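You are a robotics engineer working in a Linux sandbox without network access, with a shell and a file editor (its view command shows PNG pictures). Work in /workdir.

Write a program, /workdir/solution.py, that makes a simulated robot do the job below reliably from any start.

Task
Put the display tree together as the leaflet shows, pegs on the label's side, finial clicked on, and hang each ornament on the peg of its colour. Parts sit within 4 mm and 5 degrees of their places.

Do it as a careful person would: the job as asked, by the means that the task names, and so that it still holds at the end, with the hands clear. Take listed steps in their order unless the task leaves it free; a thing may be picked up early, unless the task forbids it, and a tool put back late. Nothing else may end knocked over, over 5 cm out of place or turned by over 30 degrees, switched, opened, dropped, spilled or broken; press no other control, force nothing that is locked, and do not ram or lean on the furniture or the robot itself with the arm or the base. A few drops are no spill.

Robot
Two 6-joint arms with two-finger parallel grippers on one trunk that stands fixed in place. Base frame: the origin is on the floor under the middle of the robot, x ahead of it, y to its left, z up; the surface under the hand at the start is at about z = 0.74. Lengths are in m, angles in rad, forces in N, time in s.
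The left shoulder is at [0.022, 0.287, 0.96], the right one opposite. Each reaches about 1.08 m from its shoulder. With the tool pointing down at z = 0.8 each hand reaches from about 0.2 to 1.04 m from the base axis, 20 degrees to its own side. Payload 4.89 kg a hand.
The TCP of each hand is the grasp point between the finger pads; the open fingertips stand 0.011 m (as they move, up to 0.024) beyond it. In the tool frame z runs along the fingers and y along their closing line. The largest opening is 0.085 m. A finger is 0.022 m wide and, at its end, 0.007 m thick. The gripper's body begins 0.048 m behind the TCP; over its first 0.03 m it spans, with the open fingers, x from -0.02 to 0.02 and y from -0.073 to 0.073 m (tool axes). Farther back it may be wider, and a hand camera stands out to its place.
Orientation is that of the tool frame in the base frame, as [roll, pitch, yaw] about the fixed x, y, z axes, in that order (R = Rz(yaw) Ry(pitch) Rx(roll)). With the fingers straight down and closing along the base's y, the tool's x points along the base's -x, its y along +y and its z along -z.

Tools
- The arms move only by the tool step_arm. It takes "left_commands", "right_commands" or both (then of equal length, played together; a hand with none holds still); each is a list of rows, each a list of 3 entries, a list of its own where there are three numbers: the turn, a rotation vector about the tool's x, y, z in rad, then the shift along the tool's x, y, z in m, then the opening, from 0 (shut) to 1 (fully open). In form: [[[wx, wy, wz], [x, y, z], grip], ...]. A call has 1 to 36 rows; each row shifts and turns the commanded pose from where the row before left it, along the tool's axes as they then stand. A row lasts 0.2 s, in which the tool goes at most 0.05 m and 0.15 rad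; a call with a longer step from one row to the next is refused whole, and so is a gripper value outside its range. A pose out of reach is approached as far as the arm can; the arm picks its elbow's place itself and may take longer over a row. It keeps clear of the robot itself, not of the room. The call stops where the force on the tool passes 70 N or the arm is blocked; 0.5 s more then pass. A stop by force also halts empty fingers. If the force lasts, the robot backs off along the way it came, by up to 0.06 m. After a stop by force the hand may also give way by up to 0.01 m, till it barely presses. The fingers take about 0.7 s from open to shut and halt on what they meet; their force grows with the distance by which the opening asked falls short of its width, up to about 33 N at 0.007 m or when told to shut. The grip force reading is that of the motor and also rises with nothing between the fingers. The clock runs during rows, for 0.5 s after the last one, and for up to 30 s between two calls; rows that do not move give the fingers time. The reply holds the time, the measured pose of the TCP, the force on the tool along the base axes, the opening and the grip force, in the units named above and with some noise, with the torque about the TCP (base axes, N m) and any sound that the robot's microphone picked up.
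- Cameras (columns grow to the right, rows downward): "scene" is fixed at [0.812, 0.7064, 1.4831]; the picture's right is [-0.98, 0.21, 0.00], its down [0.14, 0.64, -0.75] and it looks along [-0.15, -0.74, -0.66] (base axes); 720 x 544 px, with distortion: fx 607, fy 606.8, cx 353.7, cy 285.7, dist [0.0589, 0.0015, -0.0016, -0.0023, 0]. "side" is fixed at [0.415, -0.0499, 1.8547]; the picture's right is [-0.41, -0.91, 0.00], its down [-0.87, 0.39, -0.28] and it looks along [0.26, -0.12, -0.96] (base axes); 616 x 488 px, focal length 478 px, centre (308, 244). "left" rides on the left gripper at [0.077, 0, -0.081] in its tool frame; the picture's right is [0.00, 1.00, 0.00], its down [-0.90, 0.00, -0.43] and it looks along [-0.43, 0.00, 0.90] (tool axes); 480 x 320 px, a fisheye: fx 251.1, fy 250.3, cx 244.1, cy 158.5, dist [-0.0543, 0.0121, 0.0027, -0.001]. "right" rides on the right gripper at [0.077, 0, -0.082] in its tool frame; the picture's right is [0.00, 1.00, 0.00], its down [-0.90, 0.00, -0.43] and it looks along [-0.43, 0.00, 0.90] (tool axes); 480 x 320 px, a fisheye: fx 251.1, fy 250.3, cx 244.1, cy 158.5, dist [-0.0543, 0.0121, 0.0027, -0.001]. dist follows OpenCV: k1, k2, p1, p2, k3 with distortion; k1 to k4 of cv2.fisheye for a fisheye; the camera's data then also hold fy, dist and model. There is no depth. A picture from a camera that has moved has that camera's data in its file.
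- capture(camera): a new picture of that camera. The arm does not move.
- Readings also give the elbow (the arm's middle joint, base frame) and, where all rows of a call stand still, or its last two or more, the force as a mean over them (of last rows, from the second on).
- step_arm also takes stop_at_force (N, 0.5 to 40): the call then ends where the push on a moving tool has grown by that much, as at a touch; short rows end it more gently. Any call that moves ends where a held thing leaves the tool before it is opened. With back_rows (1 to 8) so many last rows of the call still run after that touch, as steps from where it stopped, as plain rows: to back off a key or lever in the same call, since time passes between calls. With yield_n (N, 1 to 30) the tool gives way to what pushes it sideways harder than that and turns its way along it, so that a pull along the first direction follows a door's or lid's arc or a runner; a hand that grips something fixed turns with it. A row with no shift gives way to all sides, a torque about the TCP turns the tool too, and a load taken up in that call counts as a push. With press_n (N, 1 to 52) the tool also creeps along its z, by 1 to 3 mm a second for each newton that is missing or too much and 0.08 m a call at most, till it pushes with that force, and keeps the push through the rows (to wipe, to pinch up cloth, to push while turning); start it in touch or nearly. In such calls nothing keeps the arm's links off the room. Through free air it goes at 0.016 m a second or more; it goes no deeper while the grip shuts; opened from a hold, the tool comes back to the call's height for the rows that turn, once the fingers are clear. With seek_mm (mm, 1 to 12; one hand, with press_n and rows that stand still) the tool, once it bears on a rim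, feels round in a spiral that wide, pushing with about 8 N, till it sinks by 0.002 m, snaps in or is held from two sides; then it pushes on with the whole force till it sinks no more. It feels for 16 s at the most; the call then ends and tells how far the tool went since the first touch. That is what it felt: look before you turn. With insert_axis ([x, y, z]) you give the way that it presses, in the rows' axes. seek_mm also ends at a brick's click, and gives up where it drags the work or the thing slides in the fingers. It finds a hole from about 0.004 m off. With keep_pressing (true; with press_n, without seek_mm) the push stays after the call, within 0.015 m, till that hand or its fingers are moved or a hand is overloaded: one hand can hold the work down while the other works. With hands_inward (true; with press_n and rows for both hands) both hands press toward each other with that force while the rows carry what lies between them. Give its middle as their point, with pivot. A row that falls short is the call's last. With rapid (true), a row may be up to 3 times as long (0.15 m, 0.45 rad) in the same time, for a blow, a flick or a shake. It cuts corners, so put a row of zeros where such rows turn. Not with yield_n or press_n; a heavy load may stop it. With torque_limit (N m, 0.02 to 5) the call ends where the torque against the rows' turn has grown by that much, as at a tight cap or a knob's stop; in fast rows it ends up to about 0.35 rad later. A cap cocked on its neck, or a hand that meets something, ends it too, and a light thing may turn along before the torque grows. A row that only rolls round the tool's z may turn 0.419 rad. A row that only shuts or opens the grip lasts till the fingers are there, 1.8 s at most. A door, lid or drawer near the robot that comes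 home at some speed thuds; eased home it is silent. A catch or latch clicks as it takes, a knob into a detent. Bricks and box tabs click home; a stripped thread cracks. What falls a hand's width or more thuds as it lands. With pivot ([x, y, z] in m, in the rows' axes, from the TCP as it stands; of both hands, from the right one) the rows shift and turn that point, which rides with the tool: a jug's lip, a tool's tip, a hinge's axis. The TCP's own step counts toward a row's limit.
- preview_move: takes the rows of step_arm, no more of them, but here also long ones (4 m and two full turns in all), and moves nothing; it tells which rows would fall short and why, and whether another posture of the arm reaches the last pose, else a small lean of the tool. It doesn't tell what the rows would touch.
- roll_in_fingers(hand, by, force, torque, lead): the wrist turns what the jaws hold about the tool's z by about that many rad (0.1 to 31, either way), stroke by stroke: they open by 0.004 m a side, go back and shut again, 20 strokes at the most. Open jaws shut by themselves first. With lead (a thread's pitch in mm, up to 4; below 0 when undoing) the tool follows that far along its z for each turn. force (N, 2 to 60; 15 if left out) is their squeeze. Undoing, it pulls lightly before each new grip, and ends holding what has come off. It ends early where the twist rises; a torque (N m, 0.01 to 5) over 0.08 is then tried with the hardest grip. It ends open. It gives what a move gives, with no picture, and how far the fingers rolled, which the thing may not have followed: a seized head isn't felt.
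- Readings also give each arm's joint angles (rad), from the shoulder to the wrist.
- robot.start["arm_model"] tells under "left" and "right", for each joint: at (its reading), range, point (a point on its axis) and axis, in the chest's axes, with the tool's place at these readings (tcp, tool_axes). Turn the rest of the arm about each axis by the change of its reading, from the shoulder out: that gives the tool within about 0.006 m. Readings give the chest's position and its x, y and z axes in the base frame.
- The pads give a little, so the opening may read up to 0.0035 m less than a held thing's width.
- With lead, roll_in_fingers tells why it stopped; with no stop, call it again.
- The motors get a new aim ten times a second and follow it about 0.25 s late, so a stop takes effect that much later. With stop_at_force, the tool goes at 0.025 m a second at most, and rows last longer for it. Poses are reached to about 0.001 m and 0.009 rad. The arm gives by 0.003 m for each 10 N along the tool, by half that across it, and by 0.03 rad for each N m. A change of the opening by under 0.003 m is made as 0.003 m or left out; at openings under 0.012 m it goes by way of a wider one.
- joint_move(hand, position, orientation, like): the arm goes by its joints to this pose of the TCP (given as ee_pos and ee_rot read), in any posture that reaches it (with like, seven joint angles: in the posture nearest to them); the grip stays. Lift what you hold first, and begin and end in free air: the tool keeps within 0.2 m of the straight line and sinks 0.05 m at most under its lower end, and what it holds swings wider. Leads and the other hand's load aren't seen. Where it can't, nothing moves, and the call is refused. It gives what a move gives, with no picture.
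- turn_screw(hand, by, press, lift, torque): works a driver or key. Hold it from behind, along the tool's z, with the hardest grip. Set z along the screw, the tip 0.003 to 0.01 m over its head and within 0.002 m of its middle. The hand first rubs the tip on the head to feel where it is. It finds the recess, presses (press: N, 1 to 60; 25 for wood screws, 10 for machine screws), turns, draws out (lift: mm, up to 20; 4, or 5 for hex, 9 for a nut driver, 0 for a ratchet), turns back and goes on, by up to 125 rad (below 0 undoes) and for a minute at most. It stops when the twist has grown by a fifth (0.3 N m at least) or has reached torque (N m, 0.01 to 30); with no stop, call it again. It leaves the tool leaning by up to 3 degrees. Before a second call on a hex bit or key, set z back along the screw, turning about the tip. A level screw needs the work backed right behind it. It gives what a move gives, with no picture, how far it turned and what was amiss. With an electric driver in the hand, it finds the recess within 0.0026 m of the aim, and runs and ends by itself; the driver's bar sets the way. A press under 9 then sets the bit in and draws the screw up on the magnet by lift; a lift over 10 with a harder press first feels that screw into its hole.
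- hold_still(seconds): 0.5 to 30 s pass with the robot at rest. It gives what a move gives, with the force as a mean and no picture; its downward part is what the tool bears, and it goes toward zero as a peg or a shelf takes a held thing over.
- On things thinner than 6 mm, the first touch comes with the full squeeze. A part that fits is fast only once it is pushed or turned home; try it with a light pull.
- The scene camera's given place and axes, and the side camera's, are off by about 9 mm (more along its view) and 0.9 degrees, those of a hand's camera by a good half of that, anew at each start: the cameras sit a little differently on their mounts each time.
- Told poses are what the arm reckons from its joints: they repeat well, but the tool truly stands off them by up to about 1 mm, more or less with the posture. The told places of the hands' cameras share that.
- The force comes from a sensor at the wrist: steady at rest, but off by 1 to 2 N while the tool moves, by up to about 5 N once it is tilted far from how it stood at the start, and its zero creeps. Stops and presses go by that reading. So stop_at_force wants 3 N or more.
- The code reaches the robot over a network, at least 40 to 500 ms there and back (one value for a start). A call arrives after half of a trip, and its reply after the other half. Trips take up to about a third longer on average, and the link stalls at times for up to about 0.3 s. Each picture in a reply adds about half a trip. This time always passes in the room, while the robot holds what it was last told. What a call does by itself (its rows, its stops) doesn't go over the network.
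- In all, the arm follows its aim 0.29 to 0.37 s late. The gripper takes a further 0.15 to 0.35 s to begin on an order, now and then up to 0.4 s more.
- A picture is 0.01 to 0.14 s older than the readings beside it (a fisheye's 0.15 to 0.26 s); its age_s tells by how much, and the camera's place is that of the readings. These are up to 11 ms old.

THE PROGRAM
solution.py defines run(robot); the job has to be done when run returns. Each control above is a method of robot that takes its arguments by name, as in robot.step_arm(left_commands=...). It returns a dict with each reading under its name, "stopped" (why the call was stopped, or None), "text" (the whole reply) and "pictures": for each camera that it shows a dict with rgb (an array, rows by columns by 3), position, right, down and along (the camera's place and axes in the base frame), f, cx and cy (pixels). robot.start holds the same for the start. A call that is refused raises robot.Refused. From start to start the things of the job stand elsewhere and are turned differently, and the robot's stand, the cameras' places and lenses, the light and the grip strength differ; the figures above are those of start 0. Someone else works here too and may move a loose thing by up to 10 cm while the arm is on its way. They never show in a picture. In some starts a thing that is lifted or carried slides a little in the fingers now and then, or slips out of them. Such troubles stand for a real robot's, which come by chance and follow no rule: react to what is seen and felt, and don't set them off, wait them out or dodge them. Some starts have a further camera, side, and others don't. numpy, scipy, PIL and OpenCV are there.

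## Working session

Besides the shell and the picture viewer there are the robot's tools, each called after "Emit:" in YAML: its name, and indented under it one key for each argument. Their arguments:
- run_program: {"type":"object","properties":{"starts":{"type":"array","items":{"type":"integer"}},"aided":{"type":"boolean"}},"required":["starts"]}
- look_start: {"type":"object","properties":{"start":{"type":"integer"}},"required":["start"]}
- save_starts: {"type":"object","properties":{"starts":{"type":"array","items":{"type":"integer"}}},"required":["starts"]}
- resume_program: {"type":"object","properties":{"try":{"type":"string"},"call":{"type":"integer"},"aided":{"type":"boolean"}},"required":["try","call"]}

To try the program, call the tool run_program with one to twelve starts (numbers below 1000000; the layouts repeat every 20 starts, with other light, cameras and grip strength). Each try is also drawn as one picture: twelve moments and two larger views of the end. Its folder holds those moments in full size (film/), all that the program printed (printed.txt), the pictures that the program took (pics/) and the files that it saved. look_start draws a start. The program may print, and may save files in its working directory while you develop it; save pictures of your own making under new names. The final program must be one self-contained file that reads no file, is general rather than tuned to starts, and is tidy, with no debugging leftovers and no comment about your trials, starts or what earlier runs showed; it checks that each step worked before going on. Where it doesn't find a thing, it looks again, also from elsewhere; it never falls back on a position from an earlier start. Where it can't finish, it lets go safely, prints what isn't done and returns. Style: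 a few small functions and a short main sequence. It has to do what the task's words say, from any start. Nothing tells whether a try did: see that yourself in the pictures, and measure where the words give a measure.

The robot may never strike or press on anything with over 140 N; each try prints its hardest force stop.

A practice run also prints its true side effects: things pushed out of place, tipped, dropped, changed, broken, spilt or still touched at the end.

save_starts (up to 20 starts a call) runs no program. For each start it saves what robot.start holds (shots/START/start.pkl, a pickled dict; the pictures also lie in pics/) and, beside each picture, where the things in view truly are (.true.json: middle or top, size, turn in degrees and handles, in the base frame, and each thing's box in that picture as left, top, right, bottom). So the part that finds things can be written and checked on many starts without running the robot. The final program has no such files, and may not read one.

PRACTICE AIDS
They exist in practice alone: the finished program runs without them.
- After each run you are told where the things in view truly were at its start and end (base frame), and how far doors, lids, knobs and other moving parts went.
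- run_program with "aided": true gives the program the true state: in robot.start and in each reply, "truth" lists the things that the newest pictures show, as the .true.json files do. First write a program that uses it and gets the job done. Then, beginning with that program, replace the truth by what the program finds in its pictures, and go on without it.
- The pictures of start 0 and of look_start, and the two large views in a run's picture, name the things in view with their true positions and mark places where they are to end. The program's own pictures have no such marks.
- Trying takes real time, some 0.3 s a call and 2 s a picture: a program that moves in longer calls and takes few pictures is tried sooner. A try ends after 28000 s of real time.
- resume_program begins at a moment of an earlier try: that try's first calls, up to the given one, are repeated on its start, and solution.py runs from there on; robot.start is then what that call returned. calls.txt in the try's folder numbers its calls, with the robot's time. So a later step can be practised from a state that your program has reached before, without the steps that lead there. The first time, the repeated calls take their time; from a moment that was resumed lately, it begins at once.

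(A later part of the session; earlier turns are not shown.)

```bash
cd /workdir; ls; wc -l src/*.py dev/*.py; cat src/p1.py
```

```text
build.sh
dev
pics
runs
shots
solution.py
src
start0
view
   369 src/p1.py
   137 src/p2.py
   456 src/p3.py
    42 dev/base.py
    29 dev/cal0.py
    24 dev/cam.py
    74 dev/exp.py
   229 dev/exp_arm.py
    19 dev/exp_follow.py
    31 dev/exp_orn.py
    32 dev/exp_short.py
    21 dev/geo.py
    64 dev/geo2.py
    54 dev/hooks.py
    23 dev/kin.py
    13 dev/mont.py
    33 dev/off.py
    19 dev/overview.py
    10 dev/show.py
    16 dev/t_cal.py
    13 dev/t_fing.py
    34 dev/t_pad.py
    54 dev/t_plan.py
    22 dev/t_spot.py
    11 dev/tab.py
   101 dev/vis.py
    14 dev/win.py
  1944 total
"""Builds the display tree and hangs its ornaments.

Poses are 4 x 4 matrices in metres, turns are in degrees, outlines of parts in millimetres.
"""
import itertools

import cv2
import numpy as np
from scipy import fft
from scipy.ndimage import distance_transform_edt, gaussian_filter
from scipy.sparse import coo_matrix
from scipy.sparse.csgraph import dijkstra
from scipy.spatial.transform import Rotation

MM = 1e-3
TABLE = 0.74
OPEN = 0.085
X, Y, Z = np.eye(3)
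inv = np.linalg.inv
norm = np.linalg.norm


# ---------------------------------------------------------------- poses

def pose(place=(0, 0, 0), axes=np.eye(3)):
    T = np.eye(4)
    T[:3, :3], T[:3, 3] = axes, place
    return T


def shift(x=0., y=0., z=0.):
    return pose((x, y, z))


def turn(axis, degrees):
    return pose(axes=Rotation.from_rotvec(np.radians(degrees) * axis).as_matrix())


def twist(v):
    return pose(v[:3], Rotation.from_rotvec(v[3:]).as_matrix())


def untwist(T):
    return np.r_[T[:3, 3], Rotation.from_matrix(T[:3, :3]).as_rotvec()]


def carry(T, points):
    return np.asarray(points) @ T[:3, :3].T + T[:3, 3]


def unit(v):
    return v / (norm(v, axis=-1, keepdims=True) + 1e-12)


def heading(T):
    return np.degrees(np.arctan2(T[1, 0], T[0, 0]))


def wrap(degrees):
    return (degrees + 180) % 360 - 180


def corners(low, high):
    return np.array(list(itertools.product(*zip(low, high))), float)


# ---------------------------------------------------------------- outlines: rows of point and direction

def line(a, b, gap=3.):
    a, b = np.array(a, float), np.array(b, float)
    n = max(2, round(norm(b - a) / gap))
    return np.hstack([a + (b - a) * (np.arange(n)[:, None] + 0.5) / n, np.tile(unit(b - a), (n, 1))])


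def circle(centre, r, n=16, u=X, v=Y):
    a = np.arange(n)[:, None] * 2 * np.pi / n
    return np.hstack([centre + r * (np.cos(a) * u + np.sin(a) * v), np.cos(a) * v - np.sin(a) * u])


def frame(x, y, cut, gap):
    return np.vstack([line((s * (x - cut), s * y, 0), (s * (cut - x), s * y, 0), gap) for s in (1, -1)] +
                     [line((s * x, s * (cut - y), 0), (s * x, s * (y - cut), 0), gap) for s in (1, -1)])


def rosette(radius, r, start):
    return np.vstack([circle(radius * turn(Z, start + 45 * k)[:3, 0], r, 8) for k in range(8)])


def tube(spine, r, eye):
    side = r * unit(np.cross(spine[:, 3:], spine[:, :3] - eye))
    return np.vstack([np.hstack([spine[:, :3] + s * side, spine[:, 3:]]) for s in (1, -1)])


def block(low, high, eye):
    """The edges of a box that stand against what is behind it."""
    edges = []
    for a, b in itertools.combinations(corners(low, high), 2):
        facing = np.where(a == high, eye > a, eye < a)
        if (a == b).sum() == 2 and facing[a == b].sum() == 1:
            edges.append(line(a + unit(b - a), b - unit(b - a), np.sqrt(norm(b - a)) / 3))
    return np.vstack(edges)


def foot_outline(eye):
    return np.vstack([frame(85, 60, 10, 3), rosette(41.5, 7.4, 22.5), rosette(41.5, 3.05, 22.5),
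                      rosette(25.5, 2.45, 0), rosette(51.1, 1.9, 0)])


def mast_outline(eye):
    """From its lower shoulder, with the thin end toward x."""
    steps = [block((a, -h, -h), (b, h, h), eye) for a, b, h in ((-105, 0, 10), (0, 92, 7.8), (92, 108, 5.6))]
    return np.vstack(steps + [tube(line((109, 0, 0), (117, 0, 0), 2), 3.75, eye)])


def peg(x):
    """A peg's root in its arm's frame; it points along its own -y."""
    return shift(x * MM, -0.014, -0.008) @ turn(X, -5.2)


def arm_outline(half, hole, pegs):
    """From the top of the hole, with the pegs toward -y."""
    dots = [circle(x * X, 6.25) for p in pegs for x in ([p] if p else [-16, 16])]
    dots += [circle((p + d) * X, 3.05, 8) for p in pegs if p for d in (-11.6, 11.6)]
    top = np.vstack(dots + [frame(hole, hole, 1, 1.5), frame(half, 14, 3, 5)])
    front = np.vstack([circle((p, -14, -8), 6.25, v=Z) for p in pegs] + [line((3 - half, -14, -16), (half - 3, -14, -16), 5)])
    spines = np.vstack([line(*carry(peg(p), [-0.005 * Y, -0.025 * Y]) / MM) for p in pegs])
    return lambda eye: np.vstack([top] * int(eye[2] > 10) + [front] * int(eye[1] < -50) + [tube(spines, 2.25, eye)])


def ornament_outline(eye):
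    """From the middle of the face, with the ring toward x."""
    return np.vstack([circle(0 * X, 24, 64), tube(circle(RING / MM, 7.85, 20), 2.1, eye)])


def finial_outline(eye):
    """From the middle of the ball."""
    u = unit(np.cross(eye, Y + 0.3 * X))
    ball, base = circle(0 * X, 14.3, 48, u, np.cross(unit(eye), u)), circle(-17.2 * Z, 13.2, 32)
    shows = norm(np.cross(base[:, :3], unit(eye)), axis=1) > 16
    return np.vstack([ball[ball[:, 2] > -5], base[shows & (base[:, :2] @ eye[:2] > 0)]])


def tray_outline(x, y):
    return lambda eye: np.vstack([frame(x, y, 8, 4), frame(x - 6, y - 6, 4, 4)])


def fingers_outline(eye):
    """The pads of the open fingers, in the tool frame."""
    ends = (((-10.5, 42.6, -23), (-10.5, 42.6, 8)), ((-8, 42.6, 11.2), (8, 42.6, 11.2)), ((-8, 42.6, -26.1), (6, 42.6, -26.1)),
            ((11, 44.2, -23), (11, 44.2, 7)), ((11, 49.5, -23), (11, 49.5, 2)),
            ((11, 44.5, 8.4), (11, 48.5, 8.4)), ((11, 45, -25.8), (11, 49, -25.8)))
    pad = np.vstack([line(a, b, 1) for a, b in ends])
    return np.vstack([pad, pad * [1, -1, 1, 1, -1, 1]])


def leaflet_outline(eye):
    """From the middle of the lower edge; the sheet leans toward y."""
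    sides = [line((x, 0, 0), (x, 30, 60)) for x in (-210, 210)]
    return np.vstack(sides + [line((-210, 0, 0), (210, 0, 0), 5)])


def slab(low, high, gap=6.):
    """Points that fill a box."""
    lines = [np.linspace(a, b, int(np.ceil((b - a) / gap)) + 1) for a, b in zip(low, high)]
    return np.array(list(itertools.product(*lines)))


class Thing:
    """A thing's looks and shape, its pose as last seen, and whether it is on the tree.

    Its origin lies `rest` mm over the table. Its paint shows at a share `cover` of the points `on`, and not at those `off`.
    `body` is its points for keeping clear of it, `turns` the headings to try for it, `width` its width in the fingers.
    """

    def __init__(self, name, outline, rest=0, paint=None, on=None, off=None, body=(), turns=(0,), width=0, cover=0.6):
        self.name, self.outline, self.rest, self.paint, self.cover = name, outline, rest * MM, paint, cover
        self.patches = [(rows[:, :3] * MM, sign / len(rows)) for sign, rows in ((1, on), (-1, off)) if rows is not None]
        self.body = np.vstack([np.zeros((0, 3))] + [rows[:, :3] for rows in body]) * MM
        self.turns, self.width, self.pose, self.mounted = turns, width * MM, None, False

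    def edges(self, T, eye):
        rows = self.outline(carry(inv(T), eye) / MM)
        return rows[:, :3] * MM, rows[:, 3:]


RING = np.array([33, 0, -4.5]) * MM
PEGS = {'long arm': dict(green=129, yellow=43, orange=-43, red=-129), 'short arm': dict(pink=86, purple=0, blue=-86)}
HUES = dict(green=122, yellow=50, orange=25, red=358, pink=328, purple=274, blue=224)


def make_things():
    """A paint is a hue, its spread, a range of saturation and a range of brightness."""
    bright, middle, all_round, across = (0.3, 9), np.zeros(3), range(0, 360, 3), range(-110, -69, 2)
    wood, brown, black = (40, 14, (0.22, 0.6), bright), (22, 16, (0.22, 0.8), (-1, 0.8)), (0, 999, (-1, 9), (-1, 0.5))
    gold, white = (46, 10, (0.48, 9), bright), (0, 999, (-1, 0.24), (0.6, 9))
    paints = {name: (hue, 13 if hue < 60 or hue > 340 else 24, (0.45 if hue < 60 else 0.22, 9), bright) for name, hue in HUES.items()}
    mast_ends = np.vstack([line(-102 * X, -85 * X), line(90 * X, 107 * X)])
    round_mast = np.vstack([circle(centre, 3) for centre in (-115 * X, 127 * X, (112, 12, 0), (112, -12, 0))])
    things = [
        Thing('foot', foot_outline, 30, black, frame(72, 52, 0, 3), None, [slab((-85, -60, 0), (85, 60, 0))], range(0, 180, 5)),
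        Thing('mast', mast_outline, 15, brown, mast_ends, round_mast, [slab((-105, -10, -10), (118, 10, 10), 10)], all_round, 20, 1),
        Thing('finial', finial_outline, 19, gold, circle(middle, 9), circle(middle, 21),
              [circle(middle, 14), circle(10 * Z, 10), circle(14 * Z, 3), circle(-17 * Z, 13)], [0], 28),
        Thing('leaflet', leaflet_outline, 0, white, line((-210, 10, 20), (210, 10, 20)), line((-210, -15, 0), (210, -15, 0)),
              [carry(turn(X, -27), slab((-210, 0, 0), (210, 0, 300), 12))], across)]
    for name, half, hole, colour, dot in (('long arm', 150, 8, 'orange', -43), ('short arm', 107, 5.8, 'blue', -86)):
        body = [slab((-half, -14, 0), (half, 14, 0))] + [slab((x, -46, -4), (x, -14, -4)) for x in PEGS[name].values()]
        outline = arm_outline(half, hole, PEGS[name].values())
        things.append(Thing(name, outline, 21, paints[colour], circle(dot * X, 3), None, body, all_round, 28))
    for name, half in (('stick tray', 120), ('ornament tray', 110)):
        rim = [frame(165, half, 0, 4), frame(159, half - 6, 0, 4)]
        things.append(Thing(name, tray_outline(165, half), 9, wood, frame(162, half - 3, 0, 4), frame(153, half - 12, 0, 4), rim, across))
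    for name, paint in paints.items():
        body = [circle(middle, r, 2 * r) for r in (24, 16, 6)] + [circle(RING / MM, 10)]
        things.append(Thing(name, ornament_outline, 12, paint, circle(middle, 21.5, 48), None, body, range(0, 360, 10), 48))
    return {thing.name: thing for thing in things}


# ---------------------------------------------------------------- seeing

def sample(image, uv):
    uv = uv.astype(np.float32)
    return cv2.remap(image, uv[..., 0], uv[..., 1], cv2.INTER_LINEAR)


def fingertip(width):
    """How far the fingertips stand beyond the TCP."""
    return np.interp(width, [0.019, 0.028, 0.047, 0.064, 0.085], [0.0245, 0.0239, 0.0216, 0.0182, 0.0111])


class View:
    """A picture of a hand's fisheye camera; `clear` marks the pixels that the fingers leave free."""

    def __init__(self, picture, tool, width, camera):
        self.pose, self.lens = tool @ camera, picture
        self.rgb = cv2.GaussianBlur(picture['rgb'].astype(np.float32) / 255, (0, 0), 0.6)
        self.lab = cv2.cvtColor(self.rgb, cv2.COLOR_RGB2Lab)
        self.clear = np.zeros(self.rgb.shape[:2], np.uint8)
        cv2.circle(self.clear, (round(picture['cx']), round(picture['cy'])), 240, 1, -1)
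        self.clear[:4], self.clear[-4:], self.clear[:, :4], self.clear[:, -4:] = 0, 0, 0, 0
        tip, gap = fingertip(width), width / 2 - 0.0005
        pad = corners((-0.012, gap, tip - 0.04), (0.012, gap + 0.009, tip + 0.001))
        link = corners((-0.014, gap + 0.004, tip - 0.055), (0.014, gap + 0.024, tip - 0.02))
        knuckle = np.vstack([link - 0.012 * Z, corners((-0.02, 0.01, -0.075), (0.02, 0.068, -0.055))])
        for part, side in itertools.product((pad, link, knuckle), (1, -1)):
            hull = cv2.convexHull(np.round(self.pixels(carry(tool, part * [1, side, 1]))).astype(np.int32))
            cv2.fillConvexPoly(self.clear, hull, 0)

    def project(self, q):
        lens, r = self.lens, np.hypot(q[..., 0], q[..., 1]) + 1e-12
        a = np.minimum(np.arctan2(r, q[..., 2]), 1.4)
        s = a * np.polyval(list(lens['dist'])[::-1] + [1], a * a) / r
        return np.stack([lens['cx'] + lens['f'] * s * q[..., 0], lens['cy'] + lens['fy'] * s * q[..., 1]], -1)

    def pixels(self, points):
        return self.project(carry(inv(self.pose), points))

    def shows(self, uv):
        return sample(self.clear, uv[None])[0] > 0


def nearest_edges(view, uv, normal, reach):
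    """How far along each normal the likeliest edge lies, and how plain it is."""
    s = np.arange(-reach - 1, reach + 1.1, 0.5)
    path, along = uv[:, None] + s[:, None] * normal[:, None], normal[:, None, ::-1] * [1, -1]
    profile = sum(sample(view.lab, path + k * along) for k in (-1, 0, 1)) / 3
    slope, s = norm(profile[:, 2:] - profile[:, :-2], axis=-1), s[1:-1]
    peak = (slope[:, 1:-1] >= slope[:, :-2]) & (slope[:, 1:-1] > slope[:, 2:])
    k = 1 + np.argmax(peak * np.sqrt(slope[:, 1:-1]) * np.exp(-0.5 * (s[1:-1] / reach) ** 2), 1)
    a, b, c = (slope[np.arange(len(k)), k + d] for d in (-1, 0, 1))
    offset = s[k] + np.clip(0.25 * (a - c) / np.minimum(a - 2 * b + c, -1e-6), -0.5, 0.5)
    return offset, peak.any(1) * np.clip(b / 4, 0, 1) ** 2


def edge_terms(view, thing, T, sigma, reach):
    points, directions = thing.edges(T, view.pose[:3, 3])
    uv = view.pixels(carry(T, points))
    normal = unit(view.pixels(carry(T, points + 1e-4 * directions)) - uv)[:, ::-1] * [1, -1]
    slopes = [((view.pixels(carry(T @ twist(d), points)) - uv) * normal).sum(1) * 1e3 for d in np.diag(sigma) * 1e-3]
    return np.column_stack(slopes + [*nearest_edges(view, uv, normal, reach)])[view.shows(uv)]


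def fit(views, thing, T, doubt):
    """Fits the outline to the edges near T, whose doubt is in mm and degrees along its own axes.

    Returns the pose and the share of the outline that lies on edges.
    """
    sigma, x = np.r_[np.multiply(doubt[:3], MM), np.radians(doubt[3:])], np.zeros(6)
    for reach in (4, 3, 3, 2, 2, 1.5):
        terms = np.vstack([edge_terms(view, thing, T @ twist(x * sigma), sigma, reach) for view in views])
        J, offset, plain, d = terms[:, :6], terms[:, 6], terms[:, 7], np.zeros(6)
        for _ in range(6):
            weight = plain / (1 + ((offset - J @ d) / (0.25 * reach)) ** 2) ** 2
            d = np.linalg.solve(J.T @ (J * weight[:, None]) + np.eye(6), J.T @ (weight * offset) - x)
        x = x + d
    return T @ twist(x * sigma), plain @ (np.abs(offset - J @ d) < 0.8) / max(len(plain), 40)


def refit(views, thing, T, doubt):
    """The best of several fits that begin round T."""
    steps = np.diag(np.r_[np.multiply(doubt[:3], MM), np.radians(doubt[3:])])[np.greater_equal(doubt, 3)]
    return max((fit(views, thing, T @ twist(v), doubt) for v in [np.zeros(6), *steps, *-steps]), key=lambda found: found[1])


def likeness(view, paint):
    hue, spread, saturation, brightness = paint
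    h, s, v = np.moveaxis(cv2.cvtColor(view.rgb, cv2.COLOR_RGB2HSV), -1, 0)
    v = v / np.percentile(v[view.clear > 0], 75)
    within = [np.clip(np.minimum(c - low, high - c) / 0.1 + 0.5, 0, 1) for c, (low, high) in ((s, saturation), (v, brightness))]
    return (np.exp(-0.5 * (wrap(h - hue) / spread) ** 4) * within[0] * within[1] * view.clear).astype(np.float32)


def edge_field(lab, faint):
    """For each pixel, the plainness of its edge and twice the angle of its normal, as a complex number."""
    g = np.gradient(lab, axis=0) + 1j * np.gradient(lab, axis=1)
    return ((g * g).sum(-1) / ((np.abs(g) ** 2).sum(-1) + faint)).astype(np.complex64)


def spot(view, thing, T, span, turns, cell=2 * MM):
    """Searches T's plane within span for the thing's outline and paint. Returns the best pose and its score."""
    eye = carry(inv(T), view.pose[:3, 3])
    n = fft.next_fast_len(int(2 * (span + norm(thing.edges(T, view.pose[:3, 3])[0], axis=1).max()) / cell) + 16)
    grid = np.dstack([*(np.mgrid[:n, :n] - n // 2) * cell, np.zeros((n, n))])
    uv = view.pixels(carry(T, grid))
    edges = edge_field(sample(view.lab, uv), 6) * cv2.erode(sample(view.clear, uv), np.ones((3, 3)))
    edges = fft.fft2(gaussian_filter(edges, 0.7) - gaussian_filter(edges, 4))
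    painted = fft.fft2(sample(likeness(view, thing.paint), uv))

    def flat(points):
        return (eye + (points - eye) * eye[2] / (eye[2] - points[:, 2:]))[:, :2] @ [1, 1j] / cell

    def match(image, where, weights):
        kernel, at = np.zeros((n, n), np.complex64), np.round(where)
        np.add.at(kernel, (at.real.astype(int) % n, at.imag.astype(int) % n), weights)
        return fft.ifft2(image * fft.fft2(kernel).conj()).real

    best, allowed = (T, 0), (np.abs(grid) <= span).all(-1)
    for spin in (turn(Z, degrees) for degrees in turns):
        points, directions = (carry(spin, rows) for rows in thing.edges(T @ spin, view.pose[:3, 3]))
        along = np.exp(2j * np.angle(flat(points + 1e-4 * directions) - flat(points)))
        paint = sum(match(painted, flat(carry(spin, patch)), weight) for patch, weight in thing.patches)
        score = match(edges, flat(points), -along / len(points)) * np.clip(paint / thing.cover, 0, 1) * allowed
        k = np.unravel_index(score.argmax(), score.shape)
        if score[k] > best[1]:
            best = T @ shift(*grid[k]) @ spin, score[k]
    return best


def search(views, thing, poses, doubt):
    """The best fit from the first pose and from those of the many others that lie best on edges; the views are from one place."""
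    view = views[0]
    points, directions = (rows[::2] for rows in thing.edges(poses[0], view.pose[:3, 3]))
    along = (view.pixels(carry(poses[0], points + 1e-4 * directions)) - view.pixels(carry(poses[0], points))) @ [1j, 1]
    edges = gaussian_filter(sum(edge_field(view.lab, 2) for view in views) * view.clear, 1.5)
    uv = view.pixels(points @ poses[:, :3, :3].transpose(0, 2, 1) + poses[:, None, :3, 3])
    score = ((sample(edges.real, uv) + 1j * sample(edges.imag, uv)) @ -np.exp(-2j * np.angle(along))).real
    return max((fit(views, thing, poses[k], doubt) for k in [0, *np.argsort(-score)[:8]]), key=lambda found: found[1])


def find_camera(pictures, tool):
    """The camera's pose in the tool frame, from where it sees the open fingers; `tool` goes with the last picture."""
    axes = Rotation.from_matrix(np.column_stack([pictures[-1][axis] for axis in ('right', 'down', 'along')]))
    told = inv(tool) @ pose(pictures[-1]['position'], axes.as_matrix())
    views = [View(picture, np.eye(4), OPEN, told) for picture in pictures]
    for view in views:
        view.clear[:] = 1
    offsets = sorted(itertools.product(np.arange(-18, 19, 1.5) * MM, repeat=3), key=norm)
    fingers = search(views, Thing('fingers', fingers_outline), np.array([*map(pose, offsets)]), (2, 2, 2, 0.3, 0.3, 0.3))[0]
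    return inv(fingers) @ told
```

```bash
cd /workdir; cat src/p2.py; cat dev/hooks.py; cat dev/lg.sh; cat build.sh
```

```text
# ---------------------------------------------------------------- moving

class Missed(Exception):
    """A step has not worked."""


def need(condition, complaint):
    if not condition:
        raise Missed(complaint)


def hand_at(point, bearing=0., tilt=0., spin=0.):
    """The tool pose that leans by `tilt` from straight down toward `bearing`; with no spin its camera trails."""
    return shift(*point) @ turn(Z, bearing) @ turn(Y, 180 - tilt) @ turn(Z, spin)


def apart(A, B):
    """The distance and the angle between two poses."""
    v = untwist(inv(A) @ B)
    return norm(v[:3]), np.degrees(norm(v[3:]))


def near(A, B, distance, degrees):
    return np.all(np.less(apart(A, B), (distance, degrees)))


def at_height(T, z):
    return shift(z=z - T[2, 3]) @ T


class Hand:
    """One arm: `at` is its measured pose, `aim` the commanded one, `hold` the held thing's pose in the tool frame."""

    def __init__(self, robot, name):
        self.robot, self.name, self.side = robot, name, 1 if name == 'left' else -1
        self.read(robot.start)
        self.aim, self.grip, self.fence = self.at, 1., -1.
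        self.camera = self.held = self.hold = None

    def read(self, reply):
        self.at = pose(reply[self.name + '_ee_pos'], Rotation.from_euler('xyz', reply[self.name + '_ee_rot']).as_matrix())
        self.width, self.force = reply[self.name + '_gripper_width'], np.array(reply[self.name + '_wrist_force'])
        self.reply = reply

    def wrist(self, T):
        """The last joint's angle for a tool pose, and how far the arm has to stretch for it."""
        centre = carry(T, -0.242 * Z) - [0.06, 0.42 * self.side, 0.96]
        swing = np.arctan2(centre[1], centre[0]) + self.side * np.arcsin(0.134 / np.hypot(*centre[:2]))
        normal = np.array([-np.sin(swing), np.cos(swing), 0])
        cross = unit(np.cross(T[:3, 2], normal))
        roll = np.degrees(np.arctan2(-cross @ T[:3, 1], -cross @ T[:3, 0]))
        return roll, norm(centre - 0.1 * cross + self.side * 0.134 * normal)

    def reaches(self, T):
        roll, stretch = self.wrist(T)
        return abs(roll) < 170 and stretch < 0.805 and carry(T, -0.242 * Z)[1] > self.fence

    def rolled(self, place, z, like):
        """The tool pose at a place and along z that has the last joint at the angle `like`."""
        x = unit(np.cross(Y, z))
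        T = pose(place, np.column_stack([x, np.cross(unit(z), x), unit(z)]))
        return T @ turn(Z, self.wrist(T)[0] - like)

    def move(self, *goals, step=0.04, rest=2, **options):
        """Goes straight through the goals, at most `step` a row. Returns whether nothing stopped it."""
        path = [self.aim]
        for goal in goals:
            start, (distance, angle) = path[-1], apart(path[-1], goal)
            n = int(1 + max(distance / step, angle / 8))
            spin, way = untwist(inv(start) @ goal) * [0, 0, 0, 1, 1, 1], goal[:3, 3] - start[:3, 3]
            path += [pose(way * s) @ start @ twist(spin * s) for s in np.arange(1, n + 1) / n]
        for first in range(1, max(len(path), 2), 36 - rest):
            leg = [self.aim] + path[first:first + 36 - rest]
            leg += leg[-1:] * rest
            steps = [untwist(inv(a) @ b) for a, b in zip(leg, leg[1:])]
            rows = [[v[3:].tolist(), v[:3].tolist(), self.grip] for v in steps]
            self.read(self.robot.step_arm(**{self.name + '_commands': rows}, **options))
            self.aim = leg[-1] if near(leg[-1], self.at, 2.5 * MM, 1.2) and not self.reply['stopped'] else self.at
            if self.reply['stopped']:
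                return False
        return True

    def go(self, *goals):
        """Goes through free air by way of the goals, keeping the last joint within its range."""
        path = [self.aim]
        for goal in goals:
            a, b = (np.r_[T[:3, 3], T[:3, 2], self.wrist(T)[0]] for T in (path[-1], goal))
            n = int(1 + max(norm((b - a)[:3]) / 0.035, (60 * norm((b - a)[3:6]) + abs(b - a)[6]) / 7))
            path += [self.rolled(v[:3], v[3:6], v[6]) for v in np.linspace(a, b, n + 1)[1:]]
        went = self.move(*path[1:])
        if went and not near(self.at, goal, 2.5 * MM, 1.2):
            went = self.move(goal)
        need(went and near(self.at, goal, 5 * MM, 3), 'the %s hand did not get through' % self.name)

    def fly(self, goal, height):
        """Rises, crosses over at the height or above, and comes down."""
        over = [at_height(T, max(height, T[2, 3])) for T in (self.aim, goal)]
        self.go(*over, goal)

    def settle(self, goal):
        """Makes a short move as exactly as the arm can."""
        for _ in range(4):
            self.move(goal, step=0.01, rest=1)
            if apart(self.at, goal)[0] < 0.7 * MM:
                break
            self.aim = pose(self.at[:3, 3], self.aim[:3, :3])

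    def touch(self, goal, force=5, step=4 * MM):
        """Goes to the goal unless it meets something. Returns whether it got there."""
        return self.move(goal, step=step, stop_at_force=force)

    def fingers(self, width):
        self.grip = float(width / OPEN)
        self.move(rest=6)

    def picture(self):
        return self.robot.capture(camera=self.name)['pictures'][self.name]

    def look(self):
        return View(self.picture(), self.at, self.width, self.camera)


def obstacles(things, *skip):
    return np.vstack([carry(thing.pose, thing.body) for thing in things.values() if thing.pose is not None and thing not in skip])


def room(points, T, width):
    """The distance of each point from the hand at T, with its fingers that far apart."""
    p, gap, tip = carry(inv(T), points) / MM, width / 2 / MM, fingertip(width) / MM
    p[:, 1] = np.abs(p[:, 1])
    boxes = np.array([((-11, gap - 4, tip - 37), (11, gap + 8, tip)), ((-14, gap, tip - 67), (14, gap + 24, tip - 20)),
                      ((-20, 0, -78), (20, 68, -45)), ((-55, 0, -200), (38, 45, -75)), ((38, 0, -115), (102, 25, -70)),
                      ((-60, 0, -310), (60, 60, -170))])
    beyond = np.maximum(boxes[:, 0] - p[:, None], p[:, None] - boxes[:, 1])
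    return (norm(np.maximum(beyond, 0), axis=-1) + np.minimum(beyond.max(-1), 0)).min(-1) * MM


import pickle, time
LOG = open('log.txt', 'w')
TRUTH, COUNT = {}, [0]
def log(*a): print(*a, file=LOG, flush=True)
def fmt(T): return "[%.1f %.1f %.1f|%.1f %.1f %.1f]" % (*T[:3, 3]*1e3, *Rotation.from_matrix(T[:3, :3]).as_euler('ZYX', degrees=True))
def rel(A, B):
    v = untwist(inv(A)@B); return "(%.1f %.1f %.1f|%.1f %.1f %.1f)" % (*v[:3]*1e3, *np.degrees(v[3:]))
def true(name):
    key = {'foot': 'tree foot', 'mast': 'stepped mast', 'long arm': 'long peg arm', 'short arm': 'short peg arm', 'finial': 'gold finial'}.get(name, name if 'tray' in name or name == 'leaflet' else name+' ornament')
    t = TRUTH.get(key)
    return '' if t is None else 'TRUE %s yaw %s tilt %s z %s' % (t['centre'], t.get('yaw'), t.get('tilt'), t.get('foot_top_z'))
_move, _look, _fit, _spot, _step = Hand.move, Hand.look, fit, spot, [0]
def move(self, *goals, **kw):
    ok = _move(self, *goals, **kw); r = self.reply
    extra = [l[:150] for l in r['text'].split('\n') if not l.startswith(('left_', 'right_', 'chest', 'time', 'truth', 'stops so far')) and 'joints allow' not in l]
    log('%5.0f %s' % (r['time'], self.name[0]), fmt(self.at), 'off', rel(goals[-1], self.at) if goals else '', 'F', self.force.tolist(), 'w %.1f' % (self.width*1e3), 'roll %.0f' % np.degrees(r[self.name+'_joint angles'][-1]), *extra)
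    return ok
def picture(self):
    r = self.robot.capture(camera=self.name); TRUTH.clear(); TRUTH.update({t['name']: t for t in r.get('truth', [])})
    COUNT[0] += 1; p = dict(r['pictures'][self.name]); p['n'] = COUNT[0]
    pickle.dump(dict(picture=p, tool=self.at, width=self.width, camera=self.camera, truth=dict(TRUTH), hand=self.name), open('v%03d.pkl' % COUNT[0], 'wb'))
    return p
FITS, QUIET, _refit = [], [], refit
def refit(views, thing, T, doubt):
    QUIET.append(1); P, q = _refit(views, thing, T, doubt); QUIET.pop()
    return noted(views, thing, T, doubt, P, q)
def fit(views, thing, T, doubt): return noted(views, thing, T, doubt, *_fit(views, thing, T, doubt))
def noted(views, thing, T, doubt, P, q):
    if thing.name != 'fingers' and not QUIET:
        n = views[-1].lens['n']; FITS.append((n, thing.name, T, P, q, doubt)); pickle.dump(FITS, open('fits.pkl', 'wb'))
        log('      fit v%d' % n, thing.name, fmt(P), 'moved', rel(T, P), 'q %.2f' % q, true(thing.name) if n == COUNT[0] else '')
    return P, q
def spot(view, thing, T, *a, **k):
    P, s = _spot(view, thing, T, *a, **k)
    if s > 0.1 or abs(T[2, 2]) < .5: log(('      spot v%d' if T[2, 2] > .5 else '      hung v%d') % view.lens['n'], thing.name, fmt(P), 's %.2f' % s)
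    return P, s
Hand.move, Hand.picture = move, picture
_attempt, _need = attempt, need
def attempt(step, hand, other, things, *more):
    log('==', step.__name__, *[t.name for t in more]); ok = _attempt(step, hand, other, things, *more)
    pickle.dump({k: t.pose for k, t in things.items()}, open('poses_%s.pkl' % step.__name__, 'wb')); return ok
def need(condition, complaint):
    if not condition: log('!!', complaint)
    _need(condition, complaint)
_label = label_shows
def label_shows(view, T):
    m, e = (np.median(sample(view.rgb, view.pixels(carry(T, slab(*box, 2) * MM))[None])) for box in (((-45, -60, -20), (45, -60, -10)), ((62, -60, -20), (72, -60, -10))))
    log('      label ratio %.2f' % (m/e), fmt(T), true('foot')); return _label(view, T)
_search = search
def search(views, thing, poses, doubt):
    QUIET.append(1); P, q = _search(views, thing, poses, doubt); QUIET.pop()
    return noted(views, thing, poses[0], doubt, P, q)
#!/bin/bash
# lg.sh RUN from-pattern count
sed -e 's/stopped in row [0-9]* ([a-z]* hand): the force on the tool changed.*/TOUCH/' -e 's/^ *//' -e 's/\.0\b//g' -e 's/ -0\b\([^.]\)/ 0\1/g' /workdir/runs/$1*/log.txt | grep -v '^spot' | awk -v p="$2" -v n="$3" -v k="${4:-1}" '$0 ~ p {c++} c>=k && m<n {print; m++}' | cut -c1-210
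#!/bin/bash
cd /workdir; cat "$@" > solution.py; python3 -c "import ast;ast.parse(open('/workdir/solution.py').read())" && wc -l solution.py
```

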